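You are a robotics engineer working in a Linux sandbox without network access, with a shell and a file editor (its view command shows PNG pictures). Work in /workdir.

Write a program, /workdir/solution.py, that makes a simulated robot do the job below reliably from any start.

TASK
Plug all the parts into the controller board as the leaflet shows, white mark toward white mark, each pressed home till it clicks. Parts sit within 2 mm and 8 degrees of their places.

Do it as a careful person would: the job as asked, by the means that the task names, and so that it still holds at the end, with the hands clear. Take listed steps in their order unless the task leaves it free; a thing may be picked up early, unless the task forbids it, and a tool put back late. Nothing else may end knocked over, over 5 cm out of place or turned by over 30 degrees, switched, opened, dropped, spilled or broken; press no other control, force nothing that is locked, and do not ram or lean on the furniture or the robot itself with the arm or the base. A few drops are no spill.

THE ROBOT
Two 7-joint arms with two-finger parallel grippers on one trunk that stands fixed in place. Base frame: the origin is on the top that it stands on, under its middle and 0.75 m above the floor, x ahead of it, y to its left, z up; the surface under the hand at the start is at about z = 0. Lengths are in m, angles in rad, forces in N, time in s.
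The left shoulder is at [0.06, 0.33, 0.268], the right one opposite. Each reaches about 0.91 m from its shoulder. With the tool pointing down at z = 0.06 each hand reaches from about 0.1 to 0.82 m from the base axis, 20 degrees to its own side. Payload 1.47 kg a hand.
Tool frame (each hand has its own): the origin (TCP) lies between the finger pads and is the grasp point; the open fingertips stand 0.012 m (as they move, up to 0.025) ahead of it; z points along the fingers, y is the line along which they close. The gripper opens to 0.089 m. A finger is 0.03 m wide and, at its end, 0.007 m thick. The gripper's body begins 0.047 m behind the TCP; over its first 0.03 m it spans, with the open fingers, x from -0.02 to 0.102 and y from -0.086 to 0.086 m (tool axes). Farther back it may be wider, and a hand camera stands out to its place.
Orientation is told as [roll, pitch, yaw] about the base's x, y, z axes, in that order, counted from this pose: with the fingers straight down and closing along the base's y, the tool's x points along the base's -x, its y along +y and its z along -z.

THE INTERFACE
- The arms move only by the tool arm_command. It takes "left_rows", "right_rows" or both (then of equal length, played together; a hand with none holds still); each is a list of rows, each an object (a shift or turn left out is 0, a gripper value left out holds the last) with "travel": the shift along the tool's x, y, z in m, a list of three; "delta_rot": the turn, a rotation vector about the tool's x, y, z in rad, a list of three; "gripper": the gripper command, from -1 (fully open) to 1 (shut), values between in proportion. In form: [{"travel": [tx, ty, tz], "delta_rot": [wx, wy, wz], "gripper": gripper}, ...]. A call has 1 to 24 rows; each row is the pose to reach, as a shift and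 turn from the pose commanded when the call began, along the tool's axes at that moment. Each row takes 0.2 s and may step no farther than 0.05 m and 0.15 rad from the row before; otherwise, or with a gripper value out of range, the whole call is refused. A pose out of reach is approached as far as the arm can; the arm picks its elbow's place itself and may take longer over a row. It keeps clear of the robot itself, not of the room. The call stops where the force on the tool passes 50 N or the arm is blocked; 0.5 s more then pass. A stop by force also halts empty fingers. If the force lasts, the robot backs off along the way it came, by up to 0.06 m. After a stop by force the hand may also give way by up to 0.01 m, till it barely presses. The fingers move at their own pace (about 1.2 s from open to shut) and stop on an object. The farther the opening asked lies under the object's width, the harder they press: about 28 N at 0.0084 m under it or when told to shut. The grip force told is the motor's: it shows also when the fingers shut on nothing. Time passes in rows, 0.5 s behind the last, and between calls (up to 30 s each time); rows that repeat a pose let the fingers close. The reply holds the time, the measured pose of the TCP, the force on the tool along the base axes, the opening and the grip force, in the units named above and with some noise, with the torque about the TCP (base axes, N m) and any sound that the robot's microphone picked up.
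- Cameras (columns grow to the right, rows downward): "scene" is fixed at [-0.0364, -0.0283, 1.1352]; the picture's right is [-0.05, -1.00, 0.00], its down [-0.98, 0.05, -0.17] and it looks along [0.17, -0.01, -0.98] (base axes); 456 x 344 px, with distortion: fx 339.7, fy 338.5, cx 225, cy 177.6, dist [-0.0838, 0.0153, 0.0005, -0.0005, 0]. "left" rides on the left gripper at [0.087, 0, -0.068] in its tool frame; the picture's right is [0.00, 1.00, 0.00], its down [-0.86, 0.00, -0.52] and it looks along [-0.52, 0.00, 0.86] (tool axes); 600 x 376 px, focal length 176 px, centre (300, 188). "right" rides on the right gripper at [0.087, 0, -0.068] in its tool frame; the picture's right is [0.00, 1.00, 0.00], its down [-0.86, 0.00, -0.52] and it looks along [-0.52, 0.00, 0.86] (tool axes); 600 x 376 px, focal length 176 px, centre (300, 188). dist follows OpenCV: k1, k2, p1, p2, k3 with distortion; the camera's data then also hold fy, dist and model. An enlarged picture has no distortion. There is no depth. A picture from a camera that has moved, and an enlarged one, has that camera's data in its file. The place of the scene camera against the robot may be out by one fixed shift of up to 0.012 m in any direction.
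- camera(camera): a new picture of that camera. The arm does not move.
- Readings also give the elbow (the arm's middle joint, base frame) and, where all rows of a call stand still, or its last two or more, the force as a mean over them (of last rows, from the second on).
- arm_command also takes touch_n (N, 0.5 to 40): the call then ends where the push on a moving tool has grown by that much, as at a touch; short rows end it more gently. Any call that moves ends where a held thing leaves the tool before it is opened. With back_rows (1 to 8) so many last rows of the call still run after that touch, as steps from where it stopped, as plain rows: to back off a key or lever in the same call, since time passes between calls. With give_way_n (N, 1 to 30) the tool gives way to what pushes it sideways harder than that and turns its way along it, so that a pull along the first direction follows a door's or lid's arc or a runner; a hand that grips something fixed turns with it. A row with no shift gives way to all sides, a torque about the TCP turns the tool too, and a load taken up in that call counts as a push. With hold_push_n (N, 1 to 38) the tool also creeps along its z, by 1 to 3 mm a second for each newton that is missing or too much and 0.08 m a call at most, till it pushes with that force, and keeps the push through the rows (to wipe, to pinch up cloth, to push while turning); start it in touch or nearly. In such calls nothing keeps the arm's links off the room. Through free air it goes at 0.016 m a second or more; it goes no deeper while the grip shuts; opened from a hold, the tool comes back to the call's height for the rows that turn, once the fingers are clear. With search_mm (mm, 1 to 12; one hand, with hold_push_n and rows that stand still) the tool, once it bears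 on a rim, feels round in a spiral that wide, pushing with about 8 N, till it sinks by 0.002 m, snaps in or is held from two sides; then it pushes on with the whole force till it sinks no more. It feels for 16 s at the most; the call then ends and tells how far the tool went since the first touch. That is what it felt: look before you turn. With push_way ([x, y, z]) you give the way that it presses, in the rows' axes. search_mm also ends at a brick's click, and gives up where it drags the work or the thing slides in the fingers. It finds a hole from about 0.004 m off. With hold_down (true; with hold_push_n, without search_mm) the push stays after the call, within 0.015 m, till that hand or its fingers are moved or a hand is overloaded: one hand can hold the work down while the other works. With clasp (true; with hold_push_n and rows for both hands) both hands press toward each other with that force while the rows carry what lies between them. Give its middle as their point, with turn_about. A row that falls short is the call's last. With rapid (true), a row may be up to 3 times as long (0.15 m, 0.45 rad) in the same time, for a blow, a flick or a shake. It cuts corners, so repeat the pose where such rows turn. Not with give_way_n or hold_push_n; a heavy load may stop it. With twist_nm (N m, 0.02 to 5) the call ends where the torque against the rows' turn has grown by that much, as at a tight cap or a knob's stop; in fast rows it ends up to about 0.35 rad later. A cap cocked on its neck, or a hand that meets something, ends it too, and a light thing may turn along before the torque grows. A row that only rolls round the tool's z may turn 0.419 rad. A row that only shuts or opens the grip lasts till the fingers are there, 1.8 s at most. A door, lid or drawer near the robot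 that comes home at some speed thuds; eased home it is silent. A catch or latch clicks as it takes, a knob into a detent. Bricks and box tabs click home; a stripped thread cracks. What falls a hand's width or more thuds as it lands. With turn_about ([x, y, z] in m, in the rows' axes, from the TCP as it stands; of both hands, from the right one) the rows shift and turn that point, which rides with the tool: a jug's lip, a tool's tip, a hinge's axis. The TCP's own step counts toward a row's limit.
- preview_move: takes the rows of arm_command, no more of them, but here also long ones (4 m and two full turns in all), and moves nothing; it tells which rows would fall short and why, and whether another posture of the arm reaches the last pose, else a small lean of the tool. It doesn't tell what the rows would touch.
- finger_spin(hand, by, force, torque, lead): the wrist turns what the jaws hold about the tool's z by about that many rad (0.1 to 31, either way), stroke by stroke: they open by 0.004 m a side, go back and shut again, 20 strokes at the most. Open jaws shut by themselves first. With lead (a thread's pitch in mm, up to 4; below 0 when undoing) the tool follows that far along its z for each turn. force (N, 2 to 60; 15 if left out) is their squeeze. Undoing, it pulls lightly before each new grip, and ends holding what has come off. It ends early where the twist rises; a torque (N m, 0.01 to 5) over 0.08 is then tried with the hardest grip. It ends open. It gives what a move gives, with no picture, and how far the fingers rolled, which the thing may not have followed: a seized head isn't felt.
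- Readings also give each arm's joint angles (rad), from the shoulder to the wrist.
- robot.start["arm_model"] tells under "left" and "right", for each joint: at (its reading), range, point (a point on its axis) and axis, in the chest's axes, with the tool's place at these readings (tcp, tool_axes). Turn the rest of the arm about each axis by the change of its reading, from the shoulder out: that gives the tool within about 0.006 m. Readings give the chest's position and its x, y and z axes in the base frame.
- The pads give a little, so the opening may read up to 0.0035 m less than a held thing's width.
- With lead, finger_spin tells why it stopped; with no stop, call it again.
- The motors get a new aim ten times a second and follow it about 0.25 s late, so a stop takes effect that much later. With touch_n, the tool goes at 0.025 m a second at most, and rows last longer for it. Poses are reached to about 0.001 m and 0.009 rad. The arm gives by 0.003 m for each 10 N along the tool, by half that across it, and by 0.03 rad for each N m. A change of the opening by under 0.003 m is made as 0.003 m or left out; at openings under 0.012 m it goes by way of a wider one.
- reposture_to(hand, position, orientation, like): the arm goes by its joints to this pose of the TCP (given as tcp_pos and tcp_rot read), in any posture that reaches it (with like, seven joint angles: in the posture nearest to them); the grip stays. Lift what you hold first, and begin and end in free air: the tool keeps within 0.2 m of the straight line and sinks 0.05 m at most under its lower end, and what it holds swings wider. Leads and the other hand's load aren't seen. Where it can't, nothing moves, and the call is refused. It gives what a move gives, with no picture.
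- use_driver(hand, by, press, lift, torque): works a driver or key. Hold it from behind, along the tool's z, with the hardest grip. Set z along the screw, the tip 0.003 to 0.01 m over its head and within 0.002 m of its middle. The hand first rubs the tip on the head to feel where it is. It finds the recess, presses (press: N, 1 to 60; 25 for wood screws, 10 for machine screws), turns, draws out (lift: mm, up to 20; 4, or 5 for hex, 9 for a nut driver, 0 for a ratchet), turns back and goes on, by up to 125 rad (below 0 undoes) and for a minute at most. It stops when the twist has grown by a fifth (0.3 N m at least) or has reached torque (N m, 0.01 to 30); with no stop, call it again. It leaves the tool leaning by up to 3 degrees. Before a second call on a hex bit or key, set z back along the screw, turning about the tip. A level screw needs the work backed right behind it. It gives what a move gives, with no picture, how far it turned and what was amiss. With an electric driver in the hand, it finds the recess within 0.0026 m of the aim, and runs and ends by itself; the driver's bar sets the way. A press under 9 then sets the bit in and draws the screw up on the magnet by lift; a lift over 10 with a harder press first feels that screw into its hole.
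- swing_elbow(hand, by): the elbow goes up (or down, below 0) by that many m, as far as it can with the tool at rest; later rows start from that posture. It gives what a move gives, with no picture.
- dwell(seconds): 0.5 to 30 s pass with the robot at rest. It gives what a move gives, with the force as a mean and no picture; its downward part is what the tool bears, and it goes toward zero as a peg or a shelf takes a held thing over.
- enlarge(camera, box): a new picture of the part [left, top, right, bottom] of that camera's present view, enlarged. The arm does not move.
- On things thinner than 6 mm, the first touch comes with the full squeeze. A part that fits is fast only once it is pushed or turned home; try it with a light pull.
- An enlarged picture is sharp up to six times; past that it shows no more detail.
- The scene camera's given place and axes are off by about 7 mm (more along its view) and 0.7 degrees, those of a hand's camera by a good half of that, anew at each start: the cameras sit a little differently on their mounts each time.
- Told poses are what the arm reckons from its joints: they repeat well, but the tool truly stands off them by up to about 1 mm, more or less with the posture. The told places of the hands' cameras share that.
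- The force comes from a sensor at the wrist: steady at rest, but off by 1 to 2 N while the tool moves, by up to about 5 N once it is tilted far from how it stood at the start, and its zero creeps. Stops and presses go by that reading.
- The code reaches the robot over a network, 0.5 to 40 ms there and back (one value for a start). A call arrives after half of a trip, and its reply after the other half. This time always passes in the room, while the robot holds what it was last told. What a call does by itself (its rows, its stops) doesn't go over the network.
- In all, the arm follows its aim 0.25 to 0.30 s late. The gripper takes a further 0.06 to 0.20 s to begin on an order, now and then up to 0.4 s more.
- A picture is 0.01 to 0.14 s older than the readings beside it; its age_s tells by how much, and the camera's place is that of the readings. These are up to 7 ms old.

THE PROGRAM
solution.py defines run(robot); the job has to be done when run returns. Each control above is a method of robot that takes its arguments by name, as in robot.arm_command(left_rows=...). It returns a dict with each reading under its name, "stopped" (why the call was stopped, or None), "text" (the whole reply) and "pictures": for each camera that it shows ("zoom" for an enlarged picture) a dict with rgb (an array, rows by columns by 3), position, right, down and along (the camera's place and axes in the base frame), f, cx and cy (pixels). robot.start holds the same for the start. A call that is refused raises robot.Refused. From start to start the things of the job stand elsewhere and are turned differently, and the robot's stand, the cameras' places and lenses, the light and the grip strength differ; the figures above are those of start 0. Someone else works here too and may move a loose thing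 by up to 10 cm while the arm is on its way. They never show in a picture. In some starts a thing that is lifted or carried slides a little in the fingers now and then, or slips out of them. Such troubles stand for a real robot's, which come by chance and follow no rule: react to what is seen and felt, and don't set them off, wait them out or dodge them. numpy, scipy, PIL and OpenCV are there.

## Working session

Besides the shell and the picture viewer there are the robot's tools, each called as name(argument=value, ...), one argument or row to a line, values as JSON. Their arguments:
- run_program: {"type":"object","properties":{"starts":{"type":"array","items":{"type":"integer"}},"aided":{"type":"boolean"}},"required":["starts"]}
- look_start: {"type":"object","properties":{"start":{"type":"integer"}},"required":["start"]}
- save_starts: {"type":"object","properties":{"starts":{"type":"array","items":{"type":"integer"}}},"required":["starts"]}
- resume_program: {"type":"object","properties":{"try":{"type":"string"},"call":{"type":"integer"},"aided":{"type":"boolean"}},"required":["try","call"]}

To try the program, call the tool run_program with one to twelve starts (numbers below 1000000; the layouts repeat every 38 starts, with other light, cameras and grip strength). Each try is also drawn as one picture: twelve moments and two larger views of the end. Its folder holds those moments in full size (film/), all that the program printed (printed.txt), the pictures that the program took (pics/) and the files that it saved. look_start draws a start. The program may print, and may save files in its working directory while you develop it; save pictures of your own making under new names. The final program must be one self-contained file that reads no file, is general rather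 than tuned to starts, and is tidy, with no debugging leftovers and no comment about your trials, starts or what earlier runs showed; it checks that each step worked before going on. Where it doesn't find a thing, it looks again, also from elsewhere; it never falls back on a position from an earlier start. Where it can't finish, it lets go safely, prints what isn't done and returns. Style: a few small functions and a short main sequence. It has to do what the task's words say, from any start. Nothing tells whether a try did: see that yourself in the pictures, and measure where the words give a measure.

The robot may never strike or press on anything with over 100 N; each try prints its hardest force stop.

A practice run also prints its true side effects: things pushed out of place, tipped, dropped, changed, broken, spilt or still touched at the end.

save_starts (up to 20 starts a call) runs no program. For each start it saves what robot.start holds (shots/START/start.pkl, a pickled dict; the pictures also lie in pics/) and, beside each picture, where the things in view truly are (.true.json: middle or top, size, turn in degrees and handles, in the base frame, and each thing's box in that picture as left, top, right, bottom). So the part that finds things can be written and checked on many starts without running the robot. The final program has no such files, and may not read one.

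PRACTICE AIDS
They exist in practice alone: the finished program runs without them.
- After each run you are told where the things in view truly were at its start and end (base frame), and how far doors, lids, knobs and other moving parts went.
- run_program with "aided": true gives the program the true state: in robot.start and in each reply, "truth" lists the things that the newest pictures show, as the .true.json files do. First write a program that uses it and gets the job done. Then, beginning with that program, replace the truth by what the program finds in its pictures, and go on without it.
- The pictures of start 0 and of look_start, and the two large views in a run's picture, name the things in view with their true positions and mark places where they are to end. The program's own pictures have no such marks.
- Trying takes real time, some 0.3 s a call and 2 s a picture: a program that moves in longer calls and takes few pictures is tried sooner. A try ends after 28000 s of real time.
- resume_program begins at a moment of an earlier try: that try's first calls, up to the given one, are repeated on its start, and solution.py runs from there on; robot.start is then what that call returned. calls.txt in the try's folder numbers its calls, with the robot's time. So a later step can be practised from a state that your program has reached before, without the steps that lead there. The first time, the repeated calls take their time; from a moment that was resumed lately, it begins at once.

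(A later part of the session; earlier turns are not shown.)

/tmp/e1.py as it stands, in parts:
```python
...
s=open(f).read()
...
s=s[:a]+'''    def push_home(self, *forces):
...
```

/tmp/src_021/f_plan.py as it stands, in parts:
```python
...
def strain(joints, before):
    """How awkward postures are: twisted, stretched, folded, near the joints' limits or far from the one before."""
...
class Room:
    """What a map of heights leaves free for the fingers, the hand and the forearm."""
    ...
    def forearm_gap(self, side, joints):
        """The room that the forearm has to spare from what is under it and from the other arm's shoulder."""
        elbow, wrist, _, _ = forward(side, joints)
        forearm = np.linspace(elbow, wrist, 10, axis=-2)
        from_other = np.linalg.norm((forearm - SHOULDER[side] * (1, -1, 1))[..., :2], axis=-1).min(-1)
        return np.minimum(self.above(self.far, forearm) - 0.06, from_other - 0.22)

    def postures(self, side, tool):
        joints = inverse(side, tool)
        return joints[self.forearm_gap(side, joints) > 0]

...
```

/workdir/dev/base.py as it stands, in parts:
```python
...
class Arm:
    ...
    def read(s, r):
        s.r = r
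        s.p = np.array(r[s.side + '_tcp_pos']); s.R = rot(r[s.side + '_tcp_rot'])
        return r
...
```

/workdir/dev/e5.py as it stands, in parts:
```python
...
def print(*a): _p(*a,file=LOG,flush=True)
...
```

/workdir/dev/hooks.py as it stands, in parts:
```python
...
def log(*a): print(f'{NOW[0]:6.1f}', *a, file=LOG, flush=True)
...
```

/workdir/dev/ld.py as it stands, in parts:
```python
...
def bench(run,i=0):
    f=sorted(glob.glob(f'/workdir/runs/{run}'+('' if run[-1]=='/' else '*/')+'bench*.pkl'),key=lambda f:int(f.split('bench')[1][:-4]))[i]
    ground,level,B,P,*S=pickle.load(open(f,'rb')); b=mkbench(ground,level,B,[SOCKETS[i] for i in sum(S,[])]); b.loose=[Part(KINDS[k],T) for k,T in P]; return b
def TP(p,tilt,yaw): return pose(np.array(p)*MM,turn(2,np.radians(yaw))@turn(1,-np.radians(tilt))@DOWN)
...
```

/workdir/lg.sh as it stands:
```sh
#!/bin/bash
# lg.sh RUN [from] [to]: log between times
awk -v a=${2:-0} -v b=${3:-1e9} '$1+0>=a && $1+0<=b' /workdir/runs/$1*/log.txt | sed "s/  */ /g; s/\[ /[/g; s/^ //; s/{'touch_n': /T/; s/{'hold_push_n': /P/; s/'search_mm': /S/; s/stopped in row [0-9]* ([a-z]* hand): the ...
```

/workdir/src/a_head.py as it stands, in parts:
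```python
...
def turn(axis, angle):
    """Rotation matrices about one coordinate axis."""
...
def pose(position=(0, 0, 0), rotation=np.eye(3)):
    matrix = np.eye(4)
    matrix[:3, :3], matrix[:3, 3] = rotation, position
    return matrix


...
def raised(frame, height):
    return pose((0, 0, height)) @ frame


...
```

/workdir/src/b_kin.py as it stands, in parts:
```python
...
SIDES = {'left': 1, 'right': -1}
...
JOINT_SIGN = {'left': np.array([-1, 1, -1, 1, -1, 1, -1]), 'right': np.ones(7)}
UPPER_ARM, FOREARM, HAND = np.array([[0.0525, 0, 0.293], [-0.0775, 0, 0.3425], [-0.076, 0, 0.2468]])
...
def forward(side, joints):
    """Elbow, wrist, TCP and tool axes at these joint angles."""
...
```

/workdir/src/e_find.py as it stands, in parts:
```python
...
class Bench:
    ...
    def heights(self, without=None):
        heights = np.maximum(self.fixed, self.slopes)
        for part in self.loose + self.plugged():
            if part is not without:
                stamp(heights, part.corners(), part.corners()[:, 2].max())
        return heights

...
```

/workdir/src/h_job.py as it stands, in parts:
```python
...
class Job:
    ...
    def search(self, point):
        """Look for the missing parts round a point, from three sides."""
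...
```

```bash
cd /workdir && python dev/t_press.py 2>&1 | cut -c1-220; cat > /tmp/a.py <<'E'
exec(open('dev/ld.py').read())
for q in ([-0.6,-0.8,1.5,2.6,-0.6,0.1,1.8],[-0.9,-0.6,1.2,2.5,-2.2,-0.5,-0.3]):
    print([ (x*1e3).round() for x in forward('left',np.array(q))[:3]])
E
python /tmp/a.py; grep -h -o "arm was blocked ([^)]*)\|the [a-z]* [a-z]* leant on[^|]*" runs/0[12]*/log.txt | sed 's/up to.*//' | sort | uniq -c; grep -l "leant on\|was blocked" runs/0[12]*/log.txt
```

```text
20_start11 y ('30', '0') 27.5 q  0.8 -0.2 0.1 2.7 -0.9 0.5 -1.5 | err ('1.9 0.4 3.3', '1') touch 7.5 -0.4/4.2 -0.4/1.0 -0.5/1.0 T click
20_start11 r ('30', '9') 27.5 q  1.2 0.4 -0.3 2. -0.6 0.7 -1.5 | err ('2.5 0.1 2.1', '1') touch 6.2 0.0/0.8 0.5/1.3 T click
20_start2 y ('-0', '-90') 10.0 q  0.5 -0.2 -0.2 2.6 -0.1 0.8 -1.3 | err ('0.1 2. 0.3', '0') touch 8.8 0.1/4.0 0.2/-0.6 -0.9/-0.5 T click
20_start2 r ('30', '-0') 27.5 q -0.3 -0.3 0.4 2.6 -2.9 -0.3 -0.1 | err ('1.6 0.3 1.8', '1') touch 8.5 0.0/1.9 -0.7/1.4 0.0/2.3 T silent
21_start21 y ('30', '0') 27.5 q  0.4 -0.1 0.4 2.6 -0.9 0.4 -1.6 | err (' 1.8 -0.1 0.4', '1') touch 7.3 -1.6/2.4 -2.5/1.1 -0.9/2.9 T silent
22_start21 y ('30', '1') 27.5 q  0.4 -0.2 0.4 2.6 -0.9 0.4 -1.6 | err (' 2.5 -0.4 1.1', '1') touch 7.5 -2.1/2.4 -2.5/0.5 -1.5/1.7 T silent
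22_start21 r ('38', '1') 29.5 q  0.8 -0. 0.1 2.5 -1.2 0.6 -1.3 | err (' 1.5 -0.6 1.4', '1') touch 5.0 -1.2/-2.0 -0.7/-1.7 T click
22_start3 y ('30', '0') 27.5 q  0.7 0.2 0.2 2.3 -0.9 0.6 -1.4 | err (' 1.3 -0.1 2. ', '1') touch 9.4 -0.7/3.1 -1.2/0.4 0.0/1.3 T silent
22_start30 y ('38', '0') 29.5 q  1.3 0.6 -0.2 1.6 -0.7 0.8 -1.4 | err (' 0.8 -1.2 0.1', '1') touch 4.4 -2.0/0.8 -2.6/-5.7 -0.8/-4.1 T click
22_start30 r ('30', '-0') 29.5 q  1.3 0.8 -0.2 1.3 -0.4 0.9 -1.7 | err (' 1. -1.7 1. ', '3') touch 5.9 -1.0/1.9 -1.5/-3.6 0.2/-2.4 T click
22_start7 y ('-0', '-90') 10.0 q  0.5 -0.2 -0.2 2.6 -0.1 0.8 -1.2 | err (' 0.3 1.2 -0.4', '1') touch 8.5 0.3/4.0 0.1/-0.3 -0.8/-0.5 T click
22_start7 r ('38', '0') 29.5 q  1. 0.8 0.5 1.3 -1.1 1.1 -1.4 | err ('1. 0. 1.4', '1') touch 5.7 -1.1/3.0 -1.4/-3.0 0.2/-1.4 T click
24_start39 y ('30', '0') 27.5 q  0.7 0.1 0.3 2.3 -0.9 0.6 -1.4 | err ('1.5 0. 0.6', '1') touch 7.4 0.1/3.8 0.0/1.0 -0.9/0.2 T silent
24_start39 r ('30', '0') 27.5 q  1.2 -0.2 -0.5 2.7 -1.1 0.5 -1.5 | err ('1.5 1.1 2.2', '2') touch 8.0 -0.7/6.3 -1.2/3.8 -1.7/0.9 T silent
24_start43 y ('30', '90') 10.0 q  0.6 0.1 0.1 2.2 -0.4 1.2 -0.7 | err ('-0.2 1.1 2.4', '1') touch 6.6 1.2/5.4 1.2/0.4 0.8/0.7 T click
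24_start43 r ('30', '0') 29.5 q  1.2 0.2 -0.1 2.1 -0.7 0.7 -1.5 | err ('0.9 0.1 1.3', '1') touch 5.3 0.2/4.1 -0.6/2.2 -1.4/-7.3 T click
24_start49 y ('30', '1') 27.5 q  0.9 -0.2 0.1 2.7 -0.9 0.5 -1.5 | err ('1.8 0.4 1.2', '1') touch 6.4 0.1/5.0 -0.2/2.9 -0.8/0.9 T silent
24_start49 r ('30', '1') 29.5 q  0.7 -0.4 0.1 2.8 -0.8 0.5 -1.7 | err ('2.4 0.2 1.3', '1') touch 5.8 -0.4/4.7 -0.8/2.9 -0.8/-3.7 T click
24_start52 y ('30', '1') 27.5 q  0.5 -0.1 0.3 2.6 -0.9 0.4 -1.6 | err ('0.4 0.6 1.5', '1') touch 8.2 -0.7/6.2 -1.3/3.8 -2.1/-0.6 T silent
24_start52 r ('30', '1') 27.5 q  0.9 0.2 0.1 2.2 -0.8 0.6 -1.4 | err (' 1.1 -0.3 2.1', '1') touch 7.4 -1.7/5.7 -2.3/2.9 -2.9/0.9 T silent
24_start55 y ('30', '0') 27.5 q  1.3 0.1 -0.2 2.3 -0.8 0.7 -1.4 | err (' 1.1 -0.8 0.2', '1') touch 7.0 -1.4/5.1 -2.1/2.9 -2.2/-0.4 T silent
24_start55 r ('30', '-89') 10.0 q  1. 0.1 -0.2 2.3 -0.4 1.2 -0.6 | err (' 0.1 -1.3 1.2', '1') touch 5.6 -0.2/3.9 -0.6/0.3 -1.0/0.5 T click
24_start58 y ('38', '1') 27.5 q  1. 0.1 0. 2.4 -1.1 0.6 -1.2 | err ('0.6 0.5 1.4', '1') touch 6.7 -0.1/5.9 -1.0/3.4 -0.7/-1.4 T click
24_start58 r ('38', '1') 29.5 q  0.5 -0.3 0.2 2.7 -1.2 0.4 -1.3 | err ('0.6 0.9 2.5', '1') touch 7.1 -0.8/5.4 -1.1/2.9 -1.4/-7.2 T click
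24_start61 y ('30', '0') 29.5 q  1.2 -0.2 -0.4 2.6 -1. 0.5 -1.6 | err ('1.7 0.1 0.4', '2') touch 7.5 -1.5/4.4 -2.3/2.4 -2.3/-7.5 T click
24_start61 r ('30', '0') 27.5 q  1.2 0. -0.3 2.4 -0.9 0.5 -1.5 | err ('1.4 0.4 2.7', '1') touch 6.9 -0.5/4.7 -1.1/2.8 -1.4/-0.3 T click
24_start66 y ('38', '0') 29.5 q  1.4 0.6 -0.2 1.6 -0.7 0.8 -1.4 | err (' 1.4 -0.2 2.4', '2') touch 6.2 -0.6/5.4 -1.4/2.9 -1.9/-8.4 T click
24_start66 r ('30', '0') 27.5 q -0.3 -0.3 0.4 2.6 -2.9 -0.3 -0.1 | err (' 0. -0.3 5.9', '4') touch 9.3 1.1/8.3 0.3/6.8 0.8/7.2 T click
25_start42 y ('-60', '180') 29.5 q  0.1 0.4 1.1 2.4 -1.8 1.2 2.4 | err ('-1.7 0.5 2.6', '1') touch 7.2 -0.1/5.7 -0.6/3.6 -1.7/-4.7 T click
25_start42 r ('30', '0') 27.5 q  0.1 0. 0.7 2.4 -0.9 0.5 -1.5 | err ('0.2 1.3 1.7', '1') touch 7.3 -0.2/6.2 -0.7/4.0 -1.3/0.2 T silent
25_start48 y ('38', '-0') 29.5 q  1.2 0.4 -0.1 1.9 -0.9 0.7 -1.3 | err ('0.8 0.1 2.7', '1') touch 7.4 -0.1/6.3 -0.7/4.2 -2.8/-5.4 T click
25_start48 r ('38', '0') 29.5 q  0. -0.4 0.6 2.8 -1. 0.2 -1.6 | err ('1.5 0.5 1.3', '1') touch 6.2 -0.2/4.3 -0.8/2.7 -1.1/-7.0 T click
25_start50 y ('30', '0') 27.5 q -0.9 -0.6 1.2 2.5 -2.2 -0.5 -0.3 | err (' 0.3 -0.8 0.5', '1') touch 5.3 -1.8/4.5 -2.4/2.3 -2.6/1.0 T silent
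25_start50 r ('-60', '180') 29.5 q  0.3 -0.3 0.6 2.8 -1.9 0.7 2.6 | err ('-1.3 -0.3 4.2', '2') touch 8.5 -0.4/6.8 -1.7/5.3 -1.7/5.3 T click
25_start54 y ('30', '0') 27.5 q  0.2 -0.3 0.3 2.8 -0.8 0.2 -1.8 | err (' 1.6 -0.4 2.5', '1') touch 7.2 0.0/4.9 -0.7/2.8 -1.2/0.8 T silent
25_start54 r ('30', '0') 27.5 q  1.3 -0.7 -1. 2.9 -1.5 0.7 -1.6 | err (' 2.3 -0. 2.1', '1') touch 5.8 0.3/3.6 -0.1/1.2 -0.7/0.4 T silent
25_start60 y ('-53', '180') 29.5 q  1.4 0.1 -0.4 2.4 -1.5 0.8 2.3 | err ('0.3 1. 2.1', '1') touch 7.0 -0.9/5.9 -2.0/3.4 -2.0/-5.6 T click
25_start60 r ('38', '0') 29.5 q  0.8 -0.2 -0.1 2.7 -1.3 0.5 -1.3 | err ('2.6 0.3 3.2', '1') touch 7.2 -0.7/5.2 -1.1/-0.1 -1.1/-0.1 T click
25_start63 y ('-0', '-90') 10.0 q  0.7 0.2 0.2 2.1 -0. 0.9 -0.7 | err ('0. 0.9 0.5', '1') touch 5.8 -0.7/4.5 -0.9/-0.5 -0.9/-0.5 T click
25_start63 r ('38', '-0') 29.5 q  2. -0.1 -1. 2.5 -1.2 0.6 -1.2 | err ('0.6 0.1 0.6', '1') touch 4.6 -0.6/3.0 -1.3/-2.4 -1.4/-2.4 T click
25_start69 y ('38', '0') 27.5 q -0. -0.1 0.8 2.6 -1.2 0.4 -1.2 | err ('1. 0.4 1.3', '1') touch 6.5 -0.7/5.3 -1.2/2.8 -1.5/2.0 T silent
25_start69 r ('30', '-0') 27.5 q  1.3 0.1 -0.5 2.4 -0.9 0.5 -1.5 | err (' 1. -0.6 0.4', '1') touch 4.9 -0.5/2.9 -0.9/2.0 -1.8/1.2 T silent
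25_start75 y ('-60', '-180') 29.5 q  0.4 -0.1 0.6 2.7 -1.8 0.8 2.6 | err ('-0.6 0.5 1.4', '1') touch 5.6 0.1/4.0 -0.5/1.8 -1.9/-3.1 T click
25_start75 r ('-53', '-180') 29.5 q -0.6 -0.8 1.5 2.6 -0.6 0.1 1.8 | err ('-1.3 -0.1 6.5', '1') touch 10.7 -1.8/9.1 -1.8/9.1 -1.8/9.1 T silent
relay 0.8 0.9 1.0 1.1 1.1 1.2 1.2 1.2 1.2 1.2 1.2 1.3 1.3 1.3 1.3 1.3 1.3 1.3 1.3 1.3 1.3 1.4 1.4 1.4 1.4 1.4 1.4 1.4 1.4 1.4 1.4 1.5 1.5 1.5 1.5 1.5 1.5 1.5 1.5 1.5 1.5 1.5 1.6 1.6 1.6 1.6 1.6 1.7 1.7 1.7 1.8 1.8 1.8 1.
capacitor -0.7 -0.5 -0.5 -0.4 -0.3 -0.1 -0.1 -0.1 -0.1 -0.1 0.0 0.0 0.0 0.0 0.0 0.0 0.0 0.0 0.1 0.1 0.1 0.1 0.1 0.2 0.2 0.3 0.3 0.3 0.4 0.5 0.5 0.6 0.7 0.7 0.9 0.9 1.0 1.0 1.1 1.1 1.1 1.1 1.2 1.3 1.4
motor driver 1.1 1.5 1.9
buzzer 0.5 0.5 0.6 0.7 0.7 0.7 0.7 0.8 0.8 0.8 0.8 0.8 0.9 0.9 0.9 1.0 1.0 1.1 1.1 1.1 1.4 1.7
red fuse 0.8 1.8 2.4 2.5 2.7 4.2 6.0
processor 2.4 2.5 2.5 2.6 2.6 2.8 2.8 2.9 2.9 3.0 3.3
yellow fuse 0.6 0.8 1.7 1.9 2.0 2.5 3.2 3.4 4.5 6.2
knob -0.2 -0.1 0.2 1.3
display 0.7 1.0 1.1 1.3 1.3 1.7 1.8 2.0 2.2
3-way plug 1.0 1.2 1.4 2.3
2-way plug 1.1 1.2 1.4
4-way plug 0.8 1.2 1.2 1.5 1.7 1.8 2.1
[array([-82., 170., 475.]), array([215.,  79., 310.]), array([416.,  13., 162.])]
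[array([  5., 182., 521.]), array([330., 191., 387.]), array([393., 153., 140.])]
     13 arm was blocked (arm near the robot's body)
     10 arm was blocked (forearm on the robot's body)
      7 the left forearm leant on something, 
runs/018_start21/log.txt
runs/018_start3/log.txt
runs/021_start21/log.txt
runs/025_start75/log.txt
```

```bash
cd /workdir && W=250 ./lg.sh 025_start50 497 509 | cut -c1-200;  W=250 ./lg.sh 025_start75 607 615 | cut -c1-200; for r in 018_start21 018_start3 021_start21; do echo $r; grep -B12 -m1 "was blocked" runs/$r/log.txt | grep -E " rep |blocked" | tail -2| cut -c1-220; done; cat > /tmp/a.py <<'E'
exec(open('dev/ld.py').read())
b=bench('025_start50/'); R=Room(b.heights())
for p,t,y,q0 in (([390.6,161.8,46.6],30,0,[1.3,.4,.1,2,-.7,1.6,2.7]),([387.7,7.7,54.8],-53,-180,[1.4,0.1,-0.,2.4,-1.,0.7,-1.1])):
  for side in SIDES:
    for lift in (0,.08):
        Q=R.postures(side,raised(TP(p,t,y),lift)); s=strain(Q,np.array(q0)); print(side,lift,len(Q))
        for i in np.argsort(s)[:3]: print('   ',Q[i].round(1),s[i].round(1),R.forearm_gap(side,Q[i]).round(3),[(x*1e3).round() for x in forward(side,Q[i])[:2]])
E
timeout 100 python /tmp/a.py
```

```text
497.7 #309 l [257.1 5.3 32.3] F [0.5 0. 0.5] w 28.9 
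498.9 #310 l [257.9 4.4 112.9] F [0.4 -0.1 0. ] w 28.9 
501.2 #311 rep l [290.9 44.2 146.4] F [0.1 -0.3 -0.1] w 28.9 [1. -0.2 0.3 2.6 -1. 1. 2.1] 
501.2 REFUSED  [0.1 -0.6 0.6 2.9 -2.6 0.2 1.3] [357.7 122.5 152.8]
503.1 #313 rep l [357.7 23.6 199.8] F [0.4 -0.1 0. ] w 28.9 [0.6 -0.4 0.4 2.7 -1.8 0.6 1.7] 
505.1 #314 rep l [357.5 123.3 152.5] F [0.1 0.1 -0.2] w 28.9 [0.2 -0.5 0.5 2.9 -2.6 0.2 1.2] 
507.8 #315 rep l [390.9 162.1 126.2] F [0.3 0. -0.2] w 28.9 [-0.9 -0.6 1.2 2.5 -2.2 -0.5 -0.3] 
508.8 SIGHT v17 (4, array([0.2, -1.1, 0. ])) TRUE yellow plug- err [0.3 -0.8 0.5] yaw 90.0 tilt 1
508.8 HOME [391.1 160.8 46. ]
607.9 #332 l [243.6 -106.8 116.2] F [0.5 0.1 -0.5] w 30.0 
610.5 #333 rep l [279.5 -77.7 150.5] F [0.6 0.4 -0.8] w 30.0 [0.7 -0.1 0.5 2.5 -1.1 0.4 -0.3] 
612.6 #334 rep l [315.4 -49.5 155.1] F [0.4 0.1 -1. ] w 30.0 [-0.2 -0.4 1.2 2.6 -1.4 0.1 0.8] 
614.6 #335 rep l [387.7 8.1 134.8] F [0.4 0.2 -0.4] w 30.0 [-0.6 -0.8 1.5 2.6 -0.6 0.1 1.8] 
018_start21
 768.7   #351 rep l [386.3   8.2 134.4] F [-0.1 -0.3  0.1] w 30.0  [-0.6 -0.8  1.5  2.6 -0.6  0.1  1.8]  
 782.8   #371 arm l [387.4   7.7  54.5] F [ 0.  -0.3  0.6] w 30.0 {'hold_push_n': 26, 'search_mm': 3}  stopped in row 6 (left hand): the arm was blocked (arm near the robot's body); the commanded pose is now the measured
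018_start3
021_start21
2372.7   #1359 rep l [248.4 368.3 184. ] F [-0.3 -0.3 -0.2] w 28.1  [-1.7 -0.   0.3  2.8 -2.4 -1.2  0.5]  
2373.5   #1360 rep l [248.4 368.1 184. ] F [-0.5 -0.6 -0.3] w 28.1  [-1.7 -0.   0.3  2.8 -2.4 -1.2  0.5]* stopped (left hand): the arm was blocked (arm near the robot's body); the commanded pose is now the measured one s
left 0 162
    [-0.5  0.   0.9  2.7 -1.8  0.2 -1. ] 2.3 0.068 [array([110., 310., 561.]), array([305., 224., 282.])]
    [ 2.2  0.7 -1.3  2.7  1.8  0.2  2.4] 3.1 0.135 [array([-21., 146., 487.]), array([217., 113., 231.])]
    [ 2.2  0.6 -1.2  2.7  1.9  0.1  2.4] 3.1 0.136 [array([ -8., 153., 497.]), array([219., 110., 232.])]
left 0.08 131
    [ 0.7 -0.4 -0.3  2.8 -1.1  0.3 -1.7] 2.3 0.01 [array([ 28., 376., 560.]), array([259., 237., 335.])]
    [ 0.6 -0.4 -0.1  2.8 -1.   0.3 -1.8] 2.3 0.009 [array([ 20., 363., 561.]), array([255., 237., 334.])]
    [ 0.9 -0.4 -0.4  2.8 -1.2  0.4 -1.7] 2.4 0.035 [array([ 37., 393., 558.]), array([262., 238., 337.])]
right 0 52
    [ 1.2  0.6 -0.2  1.9 -0.8  0.5 -1.4] 0.9 0.107 [array([ 134., -144.,  488.]), array([278.,  87., 267.])]
    [ 1.3  0.6 -0.3  1.9 -0.7  0.5 -1.4] 0.9 0.105 [array([ 121., -138.,  487.]), array([275.,  86., 265.])]
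    [ 1.1  0.6 -0.1  1.9 -0.9  0.6 -1.3] 0.9 0.108 [array([ 147., -151.,  489.]), array([282.,  88., 269.])]
right 0.08 63
    [ 1.1  0.4 -0.   1.9 -0.7  0.7 -1.5] 0.8 0.103 [array([ 133., -185.,  518.]), array([272.,  86., 343.])]
    [ 1.3  0.4 -0.2  1.9 -0.7  0.7 -1.5] 0.8 0.101 [array([ 119., -178.,  517.]), array([269.,  86., 341.])]
    [ 0.9  0.4  0.2  1.9 -0.8  0.8 -1.4] 0.8 0.105 [array([ 149., -193.,  517.]), array([275.,  86., 345.])]
left 0 48
    [ 0.6  0.3  0.5  2.5 -1.8  0.9  2.6] 1.9 0.137 [array([153., 242., 537.]), array([230.,  47., 255.])]
    [ 1.5  0.3 -0.5  2.5 -1.7  0.7  2.6] 2.0 0.136 [array([ 93., 206., 536.]), array([231.,  44., 257.])]
    [ 0.1  0.4  1.   2.5 -1.9  1.1  2.6] 2.3 0.177 [array([202., 273., 523.]), array([229.,  50., 254.])]
left 0.08 83
    [-0.6 -0.8  1.6  2.7 -0.3  0.   1.5] 1.8 0.205 [array([-97., 171., 464.]), array([190.,  84., 282.])]
    [-0.6 -0.8  1.6  2.7 -0.3  0.   1.5] 1.8 0.202 [array([-100.,  170.,  462.]), array([187.,  84., 279.])]
    [-0.6 -0.8  1.6  2.7 -0.4  0.   1.6] 1.8 0.208 [array([-95., 172., 467.]), array([192.,  84., 285.])]
right 0 43
    [ 1.   0.3  0.1  2.4 -1.7  0.8  2.6] 1.7 0.135 [array([ 131., -219.,  535.]), array([230., -31., 255.])]
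    [ 0.3  0.4  0.8  2.4 -1.8  1.   2.6] 2.1 0.179 [array([ 191., -255.,  524.]), array([229., -35., 254.])]
    [-0.   0.6  1.1  2.5 -1.9  1.2  2.5] 2.4 0.177 [array([ 237., -283.,  503.]), array([227., -38., 252.])]
right 0.08 72
    [-0.6 -0.8  1.6  2.6 -0.3  0.1  1.5] 1.8 0.169 [array([ -97., -166.,  460.]), array([187., -68., 279.])]
    [-0.6 -0.9  1.6  2.6 -0.2  0.1  1.5] 1.8 0.167 [array([ -99., -165.,  458.]), array([185., -68., 276.])]
    [-0.6 -0.8  1.6  2.6 -0.3  0.1  1.5] 1.8 0.172 [array([ -94., -167.,  463.]), array([190., -68., 282.])]
```

```bash
cd /workdir && cat > dev/t_elbow.py <<'E'
exec(open('dev/ld.py').read())
rows=[]
for f in sorted(glob.glob('/workdir/runs/02[1-9]*/log.txt')):
    for l in open(f):
        m=re.search(r' rep (.) \[([^\]]*)\].* w \S+\s+\[([^\]]*)\]',l)
        if m:
            side={'l':'left','r':'right'}[m[1]]; q=np.array(m[3].split(),float); e,w,t,_=forward(side,q); F=np.linspace(e,w,20)
            d=np.linalg.norm(F[:,:2]-(-.03,0),axis=1); rows.append((d.min(),F[d.argmin(),2],side,q,e,f.split('/')[-2],l.split()[0]))
rows.sort(key=lambda r:r[0]); print(len(rows),np.percentile([r[0] for r in rows],[.1,.5,1,2,5,10]))
for r in rows[:25]: print('%.3f z %.3f'%r[:2],r[2][0],r[3],(r[4]*1e3).round(),*r[5:])
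E
timeout 100 python dev/t_elbow.py; ls runs/025_start75/film | head -3
```

```text
5188 [0.11 0.13 0.14 0.15 0.18 0.21]
0.098 z 0.397 l [ 1.   0.2  0.6  2.2 -0.6  0.5 -2.1] [ 89. 229. 547.] 022_start21 2419.0
0.103 z 0.325 r [-0.8 -1.5  1.1  2.7  1.1  1.7  2.8] [-109.  -89.  312.] 024_start66 45.3
0.107 z 0.349 r [-0.8 -1.4  1.1  2.7  1.1  1.6  2.8] [-105.  -93.  341.] 022_start7 47.2
0.107 z 0.349 r [-0.8 -1.4  1.1  2.7  1.1  1.6  2.8] [-105.  -93.  341.] 023_start7 43.6
0.113 z 0.371 l [ 0.9  0.   0.6  2.4 -0.   0.7  0.5] [ 64. 278. 561.] 024_start61 1526.3
0.113 z 0.428 l [ 1.5  0.2 -0.   2.1 -0.4  0.8 -1.6] [ 68. 221. 545.] 025_start75 547.7
0.116 z 0.397 r [ 1.4  0.2  0.1  2.2 -0.   0.8  1.3] [  73. -221.  545.] 022_start3 3883.7
0.117 z 0.428 r [ 1.4  0.2  0.1  2.1 -0.   0.8 -1.9] [  73. -221.  545.] 022_start7 129.4
0.117 z 0.428 l [ 1.4  0.2  0.1  2.1 -0.5  0.6 -1.9] [ 73. 221. 545.] 022_start7 1828.8
0.118 z 0.372 l [ 0.7 -0.5  0.8  2.7  2.8 -0.2 -0.5] [-47. 371. 543.] 024_start61 1646.5
0.118 z 0.370 l [ 1.   0.4  0.6  2.1 -0.8  1.6  2.8] [118. 184. 521.] 022_start30 2058.0
0.118 z 0.513 l [-1.1 -0.3  2.4  1.7 -0.7  1.3  1.8] [ 36. 204. 536.] 025_start50 356.1
0.119 z 0.412 l [ 0.8  0.3  0.8  2.1 -0.3  0.8  1.2] [118. 217. 537.] 024_start52 1630.0
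0.120 z 0.275 l [ 0.5  1.4  1.5  2.1 -2.1  2.3  2.3] [289. 145. 314.] 025_start42 2969.7
0.121 z 0.429 l [ 1.3  0.2  0.2  2.1 -0.1  0.8 -2.6] [ 79. 223. 545.] 024_start39 2025.6
0.121 z 0.354 r [-0.7 -1.4  1.1  2.7  1.1  1.6  2.8] [-128. -111.  341.] 022_start30 42.7
0.121 z 0.354 r [-0.7 -1.4  1.1  2.7  1.1  1.6  2.8] [-128. -111.  341.] 023_start30 42.1
0.122 z 0.356 l [ 0.3  0.8  1.5  2.2 -0.9  1.1  0.9] [248. 217. 469.] 024_start58 1742.0
0.123 z 0.358 l [ 1.1  0.2  0.4  2.3 -0.3  0.3 -2.8] [ 90. 227. 546.] 024_start61 1622.0
0.123 z 0.336 r [ 1.2  0.3  0.3  2.3 -0.9  1.5  2.7] [  94. -199.  533.] 025_start48 708.2
0.124 z 0.437 r [-0.9 -1.1  0.7  2.4  0.5  1.9  2.7] [ -65. -119.  437.] 022_start30 2765.4
0.124 z 0.352 l [ 0.7  0.4  0.9  2.2 -1.3  1.4  2.5] [144. 206. 525.] 025_start75 1498.4
0.125 z 0.471 l [ 2.1  0.9 -2.1  2.6  0.1  0.7  1.1] [ -8. 123. 471.] 024_start43 850.0
0.125 z 0.471 l [ 2.1  0.9 -2.1  2.6  0.1  0.7  1.1] [ -8. 123. 471.] 024_start43 856.2
0.125 z 0.471 l [ 2.1  0.9 -2.1  2.6  0.1  0.7  1.1] [ -8. 123. 471.] 024_start43 874.8
00_0s.png
01_48s.png
02_158s.png
```

```bash
cd /workdir && ls runs/025_start75/film runs/025_start75 | head -40
```

```text
runs/025_start75:
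bench1032.pkl
bench2214.pkl
bench2539.pkl
bench2851.pkl
bench3134.pkl
bench3189.pkl
bench3244.pkl
bench3300.pkl
bench65.pkl
bench698.pkl
bench768.pkl
bench834.pkl
bench901.pkl
bench969.pkl
calls.txt
film
film.png
log.txt
pics
printed.txt
search2158.pkl
search2271.pkl
search2301.pkl
search2334.pkl
search2355.pkl
search2372.pkl
search2395.pkl
search2422.pkl
search2446.pkl
search2472.pkl
search2492.pkl
search2598.pkl
search2625.pkl
search2661.pkl
search2679.pkl
search2704.pkl
search2729.pkl
search2751.pkl
search2776.pkl
```

View /workdir/runs/025_start75/film/02_158s.png

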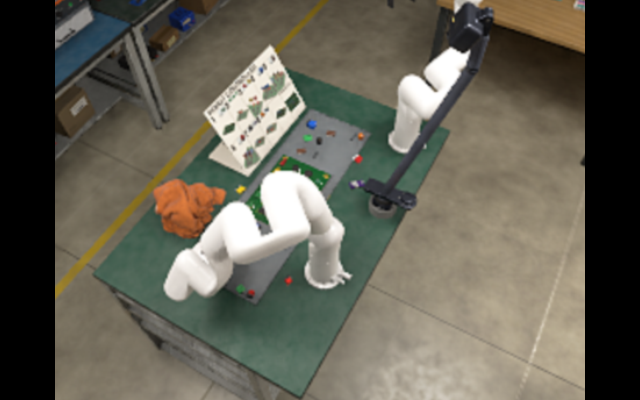

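```bash
cd /workdir && cat > dev/t_elbow.py <<'E'
exec(open('dev/ld.py').read())
def bent(side,joints):
    q = joints * JOINT_SIGN[side]
    fore = turn(2, q[0]) @ turn(1, q[1]) @ turn(2, q[2]) @ turn(1, q[3])
    e,w,t,_=forward(side,joints); c=e+fore@(FOREARM*(1,0,0))
    return np.vstack([np.linspace(e,c,5),np.linspace(c,w,15)])
rows=[]
for f in sorted(glob.glob('/workdir/runs/02[1-9]*/log.txt')):
    for l in open(f):
        m=re.search(r' rep (.) \[([^\]]*)\].* w \S+\s+\[([^\]]*)\]',l)
        if m:
            side={'l':'left','r':'right'}[m[1]]; q=np.array(m[3].split(),float); F=bent(side,q)
            d=np.linalg.norm(F[:,:2]-(-.03,0),axis=1); rows.append((d.min(),F[d.argmin(),2],side,q,F[d.argmin()],f.split('/')[-2],l.split()[0],m[2].split()[-1]))
rows.sort(key=lambda r:r[0]); print(len(rows),np.percentile([r[0] for r in rows],[.1,.5,1,2,5,10])*1e3)
for r in rows[:32]: print('%.3f z %.3f'%r[:2],r[2][0],r[3],(r[4]*1e3).round(),*r[5:])
E
timeout 100 python dev/t_elbow.py
```

```text
5188 [ 79.02 102.74 117.46 137.4  176.78 214.11]
0.044 z 0.353 r [-0.8 -1.5  1.1  2.7  1.1  1.7  2.8] [-41. -43. 353.] 024_start66 45.3 139.2
0.048 z 0.379 r [-0.8 -1.4  1.1  2.7  1.1  1.6  2.8] [-57. -40. 379.] 022_start7 47.2 138.6
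0.048 z 0.379 r [-0.8 -1.4  1.1  2.7  1.1  1.6  2.8] [-57. -40. 379.] 023_start7 43.6 138.7
0.068 z 0.380 r [-0.7 -1.4  1.1  2.7  1.1  1.6  2.8] [-62. -60. 380.] 022_start30 42.7 138.9
0.068 z 0.380 r [-0.7 -1.4  1.1  2.7  1.1  1.6  2.8] [-62. -60. 380.] 023_start30 42.1 138.8
0.078 z 0.499 r [-0.9 -1.1  0.7  2.4  0.5  1.9  2.7] [-52. -75. 499.] 022_start30 2765.4 293.1
0.083 z 0.387 l [ 2.6  1.  -1.5  2.7 -0.5  0.   1.8] [-32.  83. 387.] 022_start21 764.1 132.8
0.087 z 0.540 l [-1.1 -0.9  0.8  2.   0.5  2.1  2.8] [  2.  81. 540.] 022_start3 3065.8 357.4
0.089 z 0.354 l [-0.6 -1.5  1.1  2.8  1.   1.6  1.3] [-66.  82. 354.] 025_start48 28.7 130.7
0.094 z 0.537 r [-1.  -0.9  0.9  2.3  0.4  2.1  2.7] [  2. -89. 537.] 021_start21 1480.6 272.6
0.094 z 0.537 r [-1.  -0.9  0.9  2.3  0.4  2.1  2.7] [  2. -89. 537.] 021_start21 1738.8 272.6
0.094 z 0.537 r [-1.  -0.9  0.9  2.3  0.4  2.1  2.7] [  2. -89. 537.] 021_start21 2013.9 272.6
0.094 z 0.537 r [-1.  -0.9  0.9  2.3  0.4  2.1  2.7] [  2. -89. 537.] 021_start21 2301.9 272.4
0.094 z 0.537 r [-1.  -0.9  0.9  2.3  0.4  2.1  2.7] [  2. -89. 537.] 022_start3 845.2 272.6
0.094 z 0.537 r [-1.  -0.9  0.9  2.3  0.4  2.1  2.6] [  2. -89. 537.] 022_start3 1410.0 272.6
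0.094 z 0.537 r [-1.  -0.9  0.9  2.3  0.4  2.1  2.6] [  2. -89. 537.] 022_start3 1648.2 272.5
0.094 z 0.537 r [-1.  -0.9  0.9  2.3  0.4  2.1  2.6] [  2. -89. 537.] 022_start3 1949.9 272.4
0.094 z 0.537 r [-1.  -0.9  0.9  2.3  0.4  2.1  2.6] [  2. -89. 537.] 025_start75 2483.0 273.2
0.094 z 0.537 r [-1.  -0.9  0.9  2.3  0.4  2.1  2.6] [  2. -89. 537.] 025_start75 2784.6 272.1
0.098 z 0.478 l [-0.6 -0.8  1.5  2.6 -0.6  0.1  1.8] [-25.  97. 478.] 025_start75 614.6 134.8
0.100 z 0.410 l [ 1.   0.2  0.6  2.2 -0.6  0.5 -2.1] [ 69. -14. 410.] 022_start21 2419.0 117.
0.101 z 0.339 r [-0.6 -1.6  1.   2.9  1.1  1.7 -1.9] [-71. -92. 339.] 023_start30 49.8 130.7
0.101 z 0.339 r [-0.6 -1.6  1.   2.9  1.1  1.7 -1.9] [-71. -92. 339.] 024_start66 53.9 130.9
0.101 z 0.537 r [-1.1 -0.9  0.9  2.3  0.4  2.1  2.6] [ 26. -84. 537.] 022_start3 1093.9 272.8
0.103 z 0.363 r [-0.6 -1.5  1.   2.9  1.1  1.7 -1.9] [-64. -97. 363.] 022_start30 50.4 130.4
0.103 z 0.363 r [-0.6 -1.5  1.   2.9  1.1  1.7 -2. ] [-64. -97. 363.] 022_start7 55.1 130.8
0.103 z 0.363 r [-0.6 -1.5  1.   2.9  1.1  1.7 -2. ] [-64. -97. 363.] 023_start7 51.5 130.7
0.103 z 0.363 l [-0.6 -1.5  1.   2.9  1.   1.6 -2. ] [-64.  97. 363.] 025_start50 23.2 130.3
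0.103 z 0.338 l [-0.5 -1.6  1.1  2.8  1.   1.7  1.3] [-49. 101. 338.] 025_start50 29.6 131.
0.106 z 0.358 r [-0.5 -1.5  1.1  2.8  1.   1.6  1.4] [ -42. -105.  358.] 022_start30 56.7 131.1
0.106 z 0.358 r [-0.5 -1.5  1.1  2.8  1.   1.6  1.4] [ -42. -105.  358.] 022_start7 61.6 131.1
0.106 z 0.358 r [-0.5 -1.5  1.1  2.8  1.   1.6  1.4] [ -42. -105.  358.] 023_start30 55.9 130.2
```

```bash
cd /workdir && cat > dev/t_elbow2.py <<'E'
exec(open('dev/ld.py').read())
R=Room(bench('025_start50/').fixed); n=0; seen=set()
for f in sorted(glob.glob('/workdir/runs/02[2-9]*/log.txt')):
    for l in open(f):
        m=re.search(r' rep (.) \[([^\]]*)\].* w \S+\s+\[([^\]]*)\]',l)
        if m:
            side={'l':'left','r':'right'}[m[1]]; q=np.array(m[3].split(),float); e,w,t,ax=forward(side,q); n+=1
            d=np.linalg.norm(e[:2]-(-.06,0))
            if d<.2 and m[3] not in seen:
                seen.add(m[3]); Q=R.postures(side,pose(t,ax)); E=forward(side,Q)[0]; Q=Q[np.linalg.norm(E[:,:2]-(-.06,0),axis=1)>.2]
                s=strain(Q,q) if len(Q) else []
                print('%.2f'%d,side[0],q,(t*1e3).round(),len(Q),len(Q) and (Q[np.argmin(s)].round(1),s.min().round(1),strain(q[None],q).round(1)))
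print(n)
E
timeout 200 python dev/t_elbow2.py | cut -c1-200 | head -70
```

```text
0.17 l [ 2.6  1.  -1.5  2.7 -0.5  0.   1.8] [380.  19. 115.] 43 (array([-0.2,  0.2,  1.3,  2.6, -1.7,  1.1,  2.4]), np.float64(2.5), array([1.9]))
0.19 l [ 2.   0.5 -1.   2.1 -0.2  0.9 -0.4] [375. -28. 112.] 37 (array([ 1.2,  0.3, -0.1,  2.1, -0.6,  1. , -0.1]), np.float64(0.5), array([0.8]))
0.18 r [ 1.5  1.2 -0.8  1.  -0.2  0.7  1.4] [517. 322. 136.] 26 (array([ 1.4,  1.1, -0.5,  1. , -0.6,  0.8,  1.5]), np.float64(0.9), array([0.8]))
0.19 r [ 1.6  0.5 -0.3  1.9 -0.8  0.7  2.1] [292. 218. 100.] 25 (array([ 1.5,  0.5, -0.1,  1.9, -0.9,  0.7,  2.2]), np.float64(0.6), array([0.5]))
0.20 l [ 1.5  0.6 -0.3  1.8 -1.2  0.7  2.1] [ 376. -234.  111.] 27 (array([ 1.2,  0.6,  0.1,  1.8, -1.4,  0.9,  2.2]), np.float64(1.0), array([0.8]))
0.19 l [-0.6 -0.6  1.6  2.6 -0.4  0.1  1.5] [371. -21. 123.] 55 (array([-0.6, -0.5,  1.6,  2.6, -0.7,  0.1,  1.7]), np.float64(1.3), array([1.2]))
0.19 r [-0.7 -0.9  0.3  2.5  0.2  1.6  2.6] [ 272. -383.  296.] 182 (array([-0.6, -0.9,  0.3,  2.5,  0.2,  1.6,  2.7]), np.float64(0.2), array([0.1]))
0.16 r [-1.2 -0.8  1.   2.1  0.5  1.8  2.7] [ 366. -263.  293.] 150 (array([-0.9, -0.6,  0.9,  2.1,  0.3,  1.7,  2.9]), np.float64(0.9), array([0.8]))
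0.14 r [-1.  -0.9  0.9  2.3  0.4  2.1  2.7] [ 230. -248.  280.] 94 (array([-0.7, -0.7,  0.7,  2.3,  0.3,  2. ,  3. ]), np.float64(0.9), array([0.6]))
0.16 r [-1.3 -0.9  1.   2.1  0.6  1.9  2.7] [ 360. -257.  292.] 148 (array([-1.7, -1.4,  0.9,  2. ,  0.8,  2.3,  2.3]), np.float64(1.0), array([0.8]))
0.14 r [-1.1 -0.9  0.9  2.3  0.4  2.1  2.6] [ 237. -266.  280.] 100 (array([-0.7, -0.6,  0.7,  2.3,  0.3,  2. ,  2.9]), np.float64(0.8), array([0.6]))
0.14 r [-1.  -0.9  0.9  2.3  0.4  2.1  2.6] [ 230. -248.  280.] 96 (array([-0.7, -0.7,  0.7,  2.3,  0.3,  2. ,  2.9]), np.float64(0.7), array([0.5]))
0.17 l [-0.8 -0.9  0.4  2.5  0.3  1.6  2.6] [284. 368. 286.] 172 (array([-0.6, -0.9,  0.3,  2.5,  0.2,  1.6,  2.7]), np.float64(0.3), array([0.2]))
0.19 r [ 1.6  0.5 -0.3  1.8 -0.7  1.1  2.2] [321. 158. 133.] 0 0
0.14 l [-1.1 -0.9  0.8  2.   0.5  2.1  2.8] [304. 228. 365.] 173 (array([ 0.5, -0.5, -0.1,  2.1,  0.1,  1.8, -2.7]), np.float64(0.8), array([0.7]))
0.19 r [-1.4 -0.8  1.   1.9  0.5  2.   2.6] [ 372. -277.  347.] 155 (array([-1.2, -0.6,  1. ,  1.9,  0.4,  1.9,  2.8]), np.float64(0.8), array([0.7]))
0.13 r [-0.7 -1.4  1.1  2.7  1.1  1.6  2.8] [ 294. -167.  145.] 124 (array([ 0.6, -0.6,  0. ,  2.8,  0. ,  0.9, -2.6]), np.float64(1.7), array([1.3]))
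0.16 r [-0.6 -1.5  1.   2.9  1.1  1.7 -1.9] [ 248. -200.  129.] 60 (array([-0.5, -1.3,  0.9,  2.9,  1. ,  1.5, -1.8]), np.float64(2.8), array([2.8]))
0.19 r [-0.5 -1.5  1.1  2.8  1.   1.6  1.4] [ 256. -190.  136.] 108 (array([-0.4, -1.4,  1.1,  2.8,  1. ,  1.5,  1.5]), np.float64(1.9), array([1.8]))
0.19 r [-0.8 -0.7  0.8  2.2  0.4  1.7  2. ] [ 340. -239.  298.] 156 (array([-0.1, -0.5,  0.3,  2.2,  0.1,  1.6,  2.4]), np.float64(0.2), array([0.4]))
0.19 r [-1.6 -1.   0.5  2.3  0.9  1.6  2. ] [ 375. -467.  396.] 123 (array([-0.6, -0.8,  0. ,  2.4,  0.3,  1.2,  2.5]), np.float64(0.3), array([0.7]))
0.17 r [-1.3 -0.8  1.   2.1  0.6  1.8  2.7] [ 383. -271.  291.] 147 (array([-1.1, -0.6,  0.9,  2.1,  0.5,  1.7,  2.9]), np.float64(0.9), array([0.8]))
0.15 r [-0.9 -0.9  0.7  2.4  0.3  1.9  2.7] [ 243. -307.  279.] 127 (array([-0.6, -0.8,  0.5,  2.4,  0.2,  1.8,  2.9]), np.float64(0.6), array([0.4]))
0.15 r [-0.8 -1.   0.5  2.5  0.3  1.7  2.6] [ 263. -341.  287.] 169 (array([-0.6, -0.9,  0.4,  2.5,  0.2,  1.7,  2.8]), np.float64(0.3), array([0.2]))
0.16 r [-1.1 -0.8  0.8  2.   0.4  2.   2.6] [ 323. -270.  365.] 173 (array([-0.8, -0.6,  0.7,  2. ,  0.3,  1.9,  2.8]), np.float64(0.6), array([0.5]))
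0.15 r [-0.8 -1.   0.6  2.4  0.4  1.8  2.7] [ 273. -286.  300.] 171 (array([-0.6, -0.9,  0.5,  2.4,  0.3,  1.7,  2.9]), np.float64(0.5), array([0.4]))
0.12 r [-0.9 -1.1  0.7  2.4  0.5  1.9  2.7] [ 263. -259.  287.] 149 (array([ 0.6, -0.8, -0.2,  2.5, -0.1,  1.6, -2.6]), np.float64(0.8), array([0.5]))
0.10 r [-0.8 -1.4  1.1  2.7  1.1  1.6  2.8] [ 309. -191.  145.] 124 (array([ 0.6, -0.6, -0.1,  2.8, -0. ,  0.9, -2.6]), np.float64(1.7), array([1.3]))
0.16 r [-0.6 -1.5  1.   2.9  1.1  1.7 -2. ] [ 248. -200.  129.] 64 (array([-0.5, -1.3,  0.9,  2.9,  1. ,  1.5, -1.9]), np.float64(2.8), array([2.8]))
0.19 r [ 1.6  0.5 -0.3  2.  -0.7  1.4  2.5] [319.   5. 103.] 30 (array([ 1.4,  0.5, -0.1,  2. , -0.8,  1.5,  2.6]), np.float64(0.5), array([0.5]))
0.16 r [-1.1 -0.8  0.9  2.2  0.4  1.8  2.7] [ 330. -291.  289.] 140 (array([-0.8, -0.6,  0.8,  2.2,  0.3,  1.7,  2.9]), np.float64(0.8), array([0.6]))
0.15 r [-0.8 -1.   0.5  2.5  0.3  1.7  2.7] [ 263. -341.  287.] 168 (array([-0.6, -0.9,  0.4,  2.5,  0.2,  1.7,  2.9]), np.float64(0.5), array([0.3]))
0.17 r [-0.8 -0.9  0.5  2.4  0.3  1.8  2.7] [ 264. -326.  304.] 172 (array([-0.6, -0.8,  0.4,  2.4,  0.2,  1.8,  2.8]), np.float64(0.4), array([0.3]))
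0.16 r [-1.1 -0.9 -0.   2.9 -0.1  1.4 -0.1] [ 111. -481.  162.] 97 (array([ 0.2, -1.6, -0.9,  2.8, -0.8,  2. ,  0.9]), np.float64(1.8), array([2.]))
0.19 r [ 1.7  0.5 -0.5  2.1 -1.3  0.8  2.4] [381. 122.  96.] 19 (array([ 0.3,  0.8,  1.1,  2.1, -1.8,  1.6,  2.4]), np.float64(2.2), array([1.1]))
0.19 r [ 1.7  0.5 -0.4  2.1 -1.3  0.8  2.4] [331. 147.  79.] 27 (array([ 0.4,  0.8,  1.1,  2.1, -1.8,  1.6,  2.4]), np.float64(2.2), array([1.]))
0.16 r [-0.6 -1.6  1.   2.9  1.1  1.7 -1.9] [ 259. -207.  138.] 63 (array([-0.5, -1.4,  0.9,  2.9,  1. ,  1.5, -1.8]), np.float64(2.9), array([2.8]))
0.14 r [-0.8 -1.1  0.5  2.5  0.4  1.7  2.7] [ 274. -317.  299.] 180 (array([-0.5, -1. ,  0.4,  2.5,  0.3,  1.6,  2.9]), np.float64(0.6), array([0.3]))
0.16 r [-1.1 -0.9 -0.   2.9 -0.   1.4 -0.1] [ 131. -470.  161.] 97 (array([ 0.1, -1.6, -0.9,  2.8, -0.7,  1.9,  0.9]), np.float64(1.9), array([2.]))
0.16 r [ 1.7  1.  -1.6  2.6  0.6  1.8  2.4] [ 185. -309.  102.] 144 (array([ 1.7,  0.6, -1.6,  2.6,  0.4,  1.6,  2.7]), np.float64(1.6), array([1.5]))
0.16 l [-0.6 -1.5  0.9  2.9  1.   1.6 -2. ] [268. 224. 155.] 63 (array([ 1.5, -1.5, -0.9,  2.9, -1. ,  1.6, -0.3]), np.float64(3.3), array([2.6]))
0.19 l [-0.5 -1.5  1.1  2.8  1.   1.7  1.3] [231. 186. 128.] 102 (array([-0.4, -1.4,  1.1,  2.8,  1. ,  1.6,  1.3]), np.float64(1.9), array([1.8]))
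0.13 l [ 2.1  0.9 -2.1  2.6  0.1  0.7  1.1] [447. 414. 258.] 121 (array([-0.1, -0.4,  0.2,  2.5, -0.8,  1. ,  1.8]), np.float64(0.8), array([2.2]))
0.19 l [ 1.8  0.7 -1.7  2.7 -0.1  0.3  1.5] [466. 417. 133.] 131 (array([ 0.7, -0.1, -0.6,  2.6, -1.3,  0.8,  2.3]), np.float64(1.1), array([1.5]))
0.17 l [ 1.8  0.8 -1.7  2.8 -0.1  0.3  1.5] [422. 458. 126.] 129 (array([-0.2, -0.2,  0.2,  2.7, -1.3,  0.8,  2.3]), np.float64(1.1), array([2.4]))
0.19 r [-0.8 -0.8  0.5  2.4  0.2  1.8  2.6] [ 254. -351.  292.] 150 (array([-0.7, -0.8,  0.5,  2.4,  0.2,  1.8,  2.7]), np.float64(0.2), array([0.2]))
0.15 r [-0.8 -1.   0.5  2.4  0.3  1.7  2.7] [ 283. -334.  323.] 212 (array([-0.6, -0.9,  0.4,  2.4,  0.2,  1.7,  2.9]), np.float64(0.5), array([0.3]))
0.19 r [-0.6 -0.9  0.6  3.   0.5  1.   1.1] [ 281. -360.  116.] 67 (array([ 1. , -1.4, -1.1,  2.9, -1.1,  1.6,  2.4]), np.float64(3.4), array([3.1]))
0.10 r [-0.8 -1.5  1.1  2.7  1.1  1.7  2.8] [ 295. -190.  144.] 122 (array([ 0.5, -0.6,  0. ,  2.8,  0. ,  0.9, -2.6]), np.float64(1.7), array([1.3]))
0.19 r [ 1.6  0.5 -0.3  2.  -0.9  1.3  2.5] [350.  45. 114.] 33 (array([ 1.4,  0.5, -0. ,  2. , -1. ,  1.4,  2.6]), np.float64(0.7), array([0.6]))
0.18 r [ 1.5  1.  -0.5  1.3 -0.7  0.8  1.7] [464. 270.  85.] 25 (array([ 1.3,  1. , -0.2,  1.3, -1. ,  0.9,  1.8]), np.float64(0.6), array([0.5]))
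0.16 l [-0.6 -1.5  1.1  2.8  1.   1.6  1.3] [269. 210. 136.] 104 (array([-0.4, -1.2,  1. ,  2.8,  0.9,  1.4,  1.4]), np.float64(2.0), array([1.8]))
0.20 r [ 1.4  1.1 -0.4  1.1 -0.   0.1  0.5] [401. 447. 144.] 43 (array([ 1.4,  1.1, -0.4,  1.1, -0.1,  0.1,  0.6]), np.float64(0.4), array([0.4]))
0.19 l [-1.  -0.7  0.7  2.1  0.3  1.9  2.7] [316. 316. 346.] 181 (array([-0.9, -0.7,  0.7,  2.1,  0.3,  1.9,  2.8]), np.float64(0.5), array([0.5]))
0.16 l [-0.6 -1.5  1.   2.9  1.   1.6 -2. ] [261. 233. 135.] 66 (array([ 1.5, -1.4, -1. ,  2.9, -1. ,  1.6, -0.3]), np.float64(3.4), array([2.7]))
0.19 l [-0.5 -1.6  1.1  2.8  1.   1.7  1.3] [243. 192. 137.] 107 (array([-0.4, -1.5,  1.1,  2.8,  1. ,  1.6,  1.3]), np.float64(1.9), array([1.9]))
0.19 l [-0.9 -0.6  1.2  2.5 -2.2 -0.5 -0.3] [393. 153. 140.] 116 (array([ 0.6, -0.4, -0.1,  2.8, -0.9,  0.3, -1.8]), np.float64(3.6), array([3.9]))
0.19 l [ 1.4  0.8 -0.2  1.3 -0.3  0.7 -2. ] [ 333. -359.  138.] 0 0
0.18 l [-1.2 -0.8 -0.6  2.5 -0.3  1.3  0.4] [-29. 615. 263.] 147 (array([-1.5, -0.7, -0.4,  2.5, -0.1,  1.3,  0.2]), np.float64(0.4), array([0.3]))
0.17 l [-0.6 -0.8  1.5  2.6 -0.6  0.1  1.8] [416.  13. 162.] 45 (array([-0.6, -0.6,  1.5,  2.5, -1.1,  0.3,  2.2]), np.float64(1.6), array([1.2]))
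0.18 l [ 2.   0.7 -2.   2.6  2.7 -0.9 -1.4] [243. 488. 253.] 14 (array([ 0.9, -1.1, -0.5,  2.9, -1.1,  2.1,  2.2]), np.float64(4.6), array([7.9]))
0.19 l [ 1.5  1.4 -2.2  2.9  1.1  1.7 -1. ] [275. 415. 134.] 71 (array([-1.7, -1.5,  1. ,  2.9,  1.1,  1.8, -1. ]), np.float64(3.6), array([4.5]))
0.16 r [-1.  -0.8  0.9  2.1  0.5  1.9  2.7] [ 328. -219.  314.] 174 (array([-0.8, -0.6,  0.8,  2.1,  0.4,  1.8,  2.9]), np.float64(0.8), array([0.6]))
4852
```

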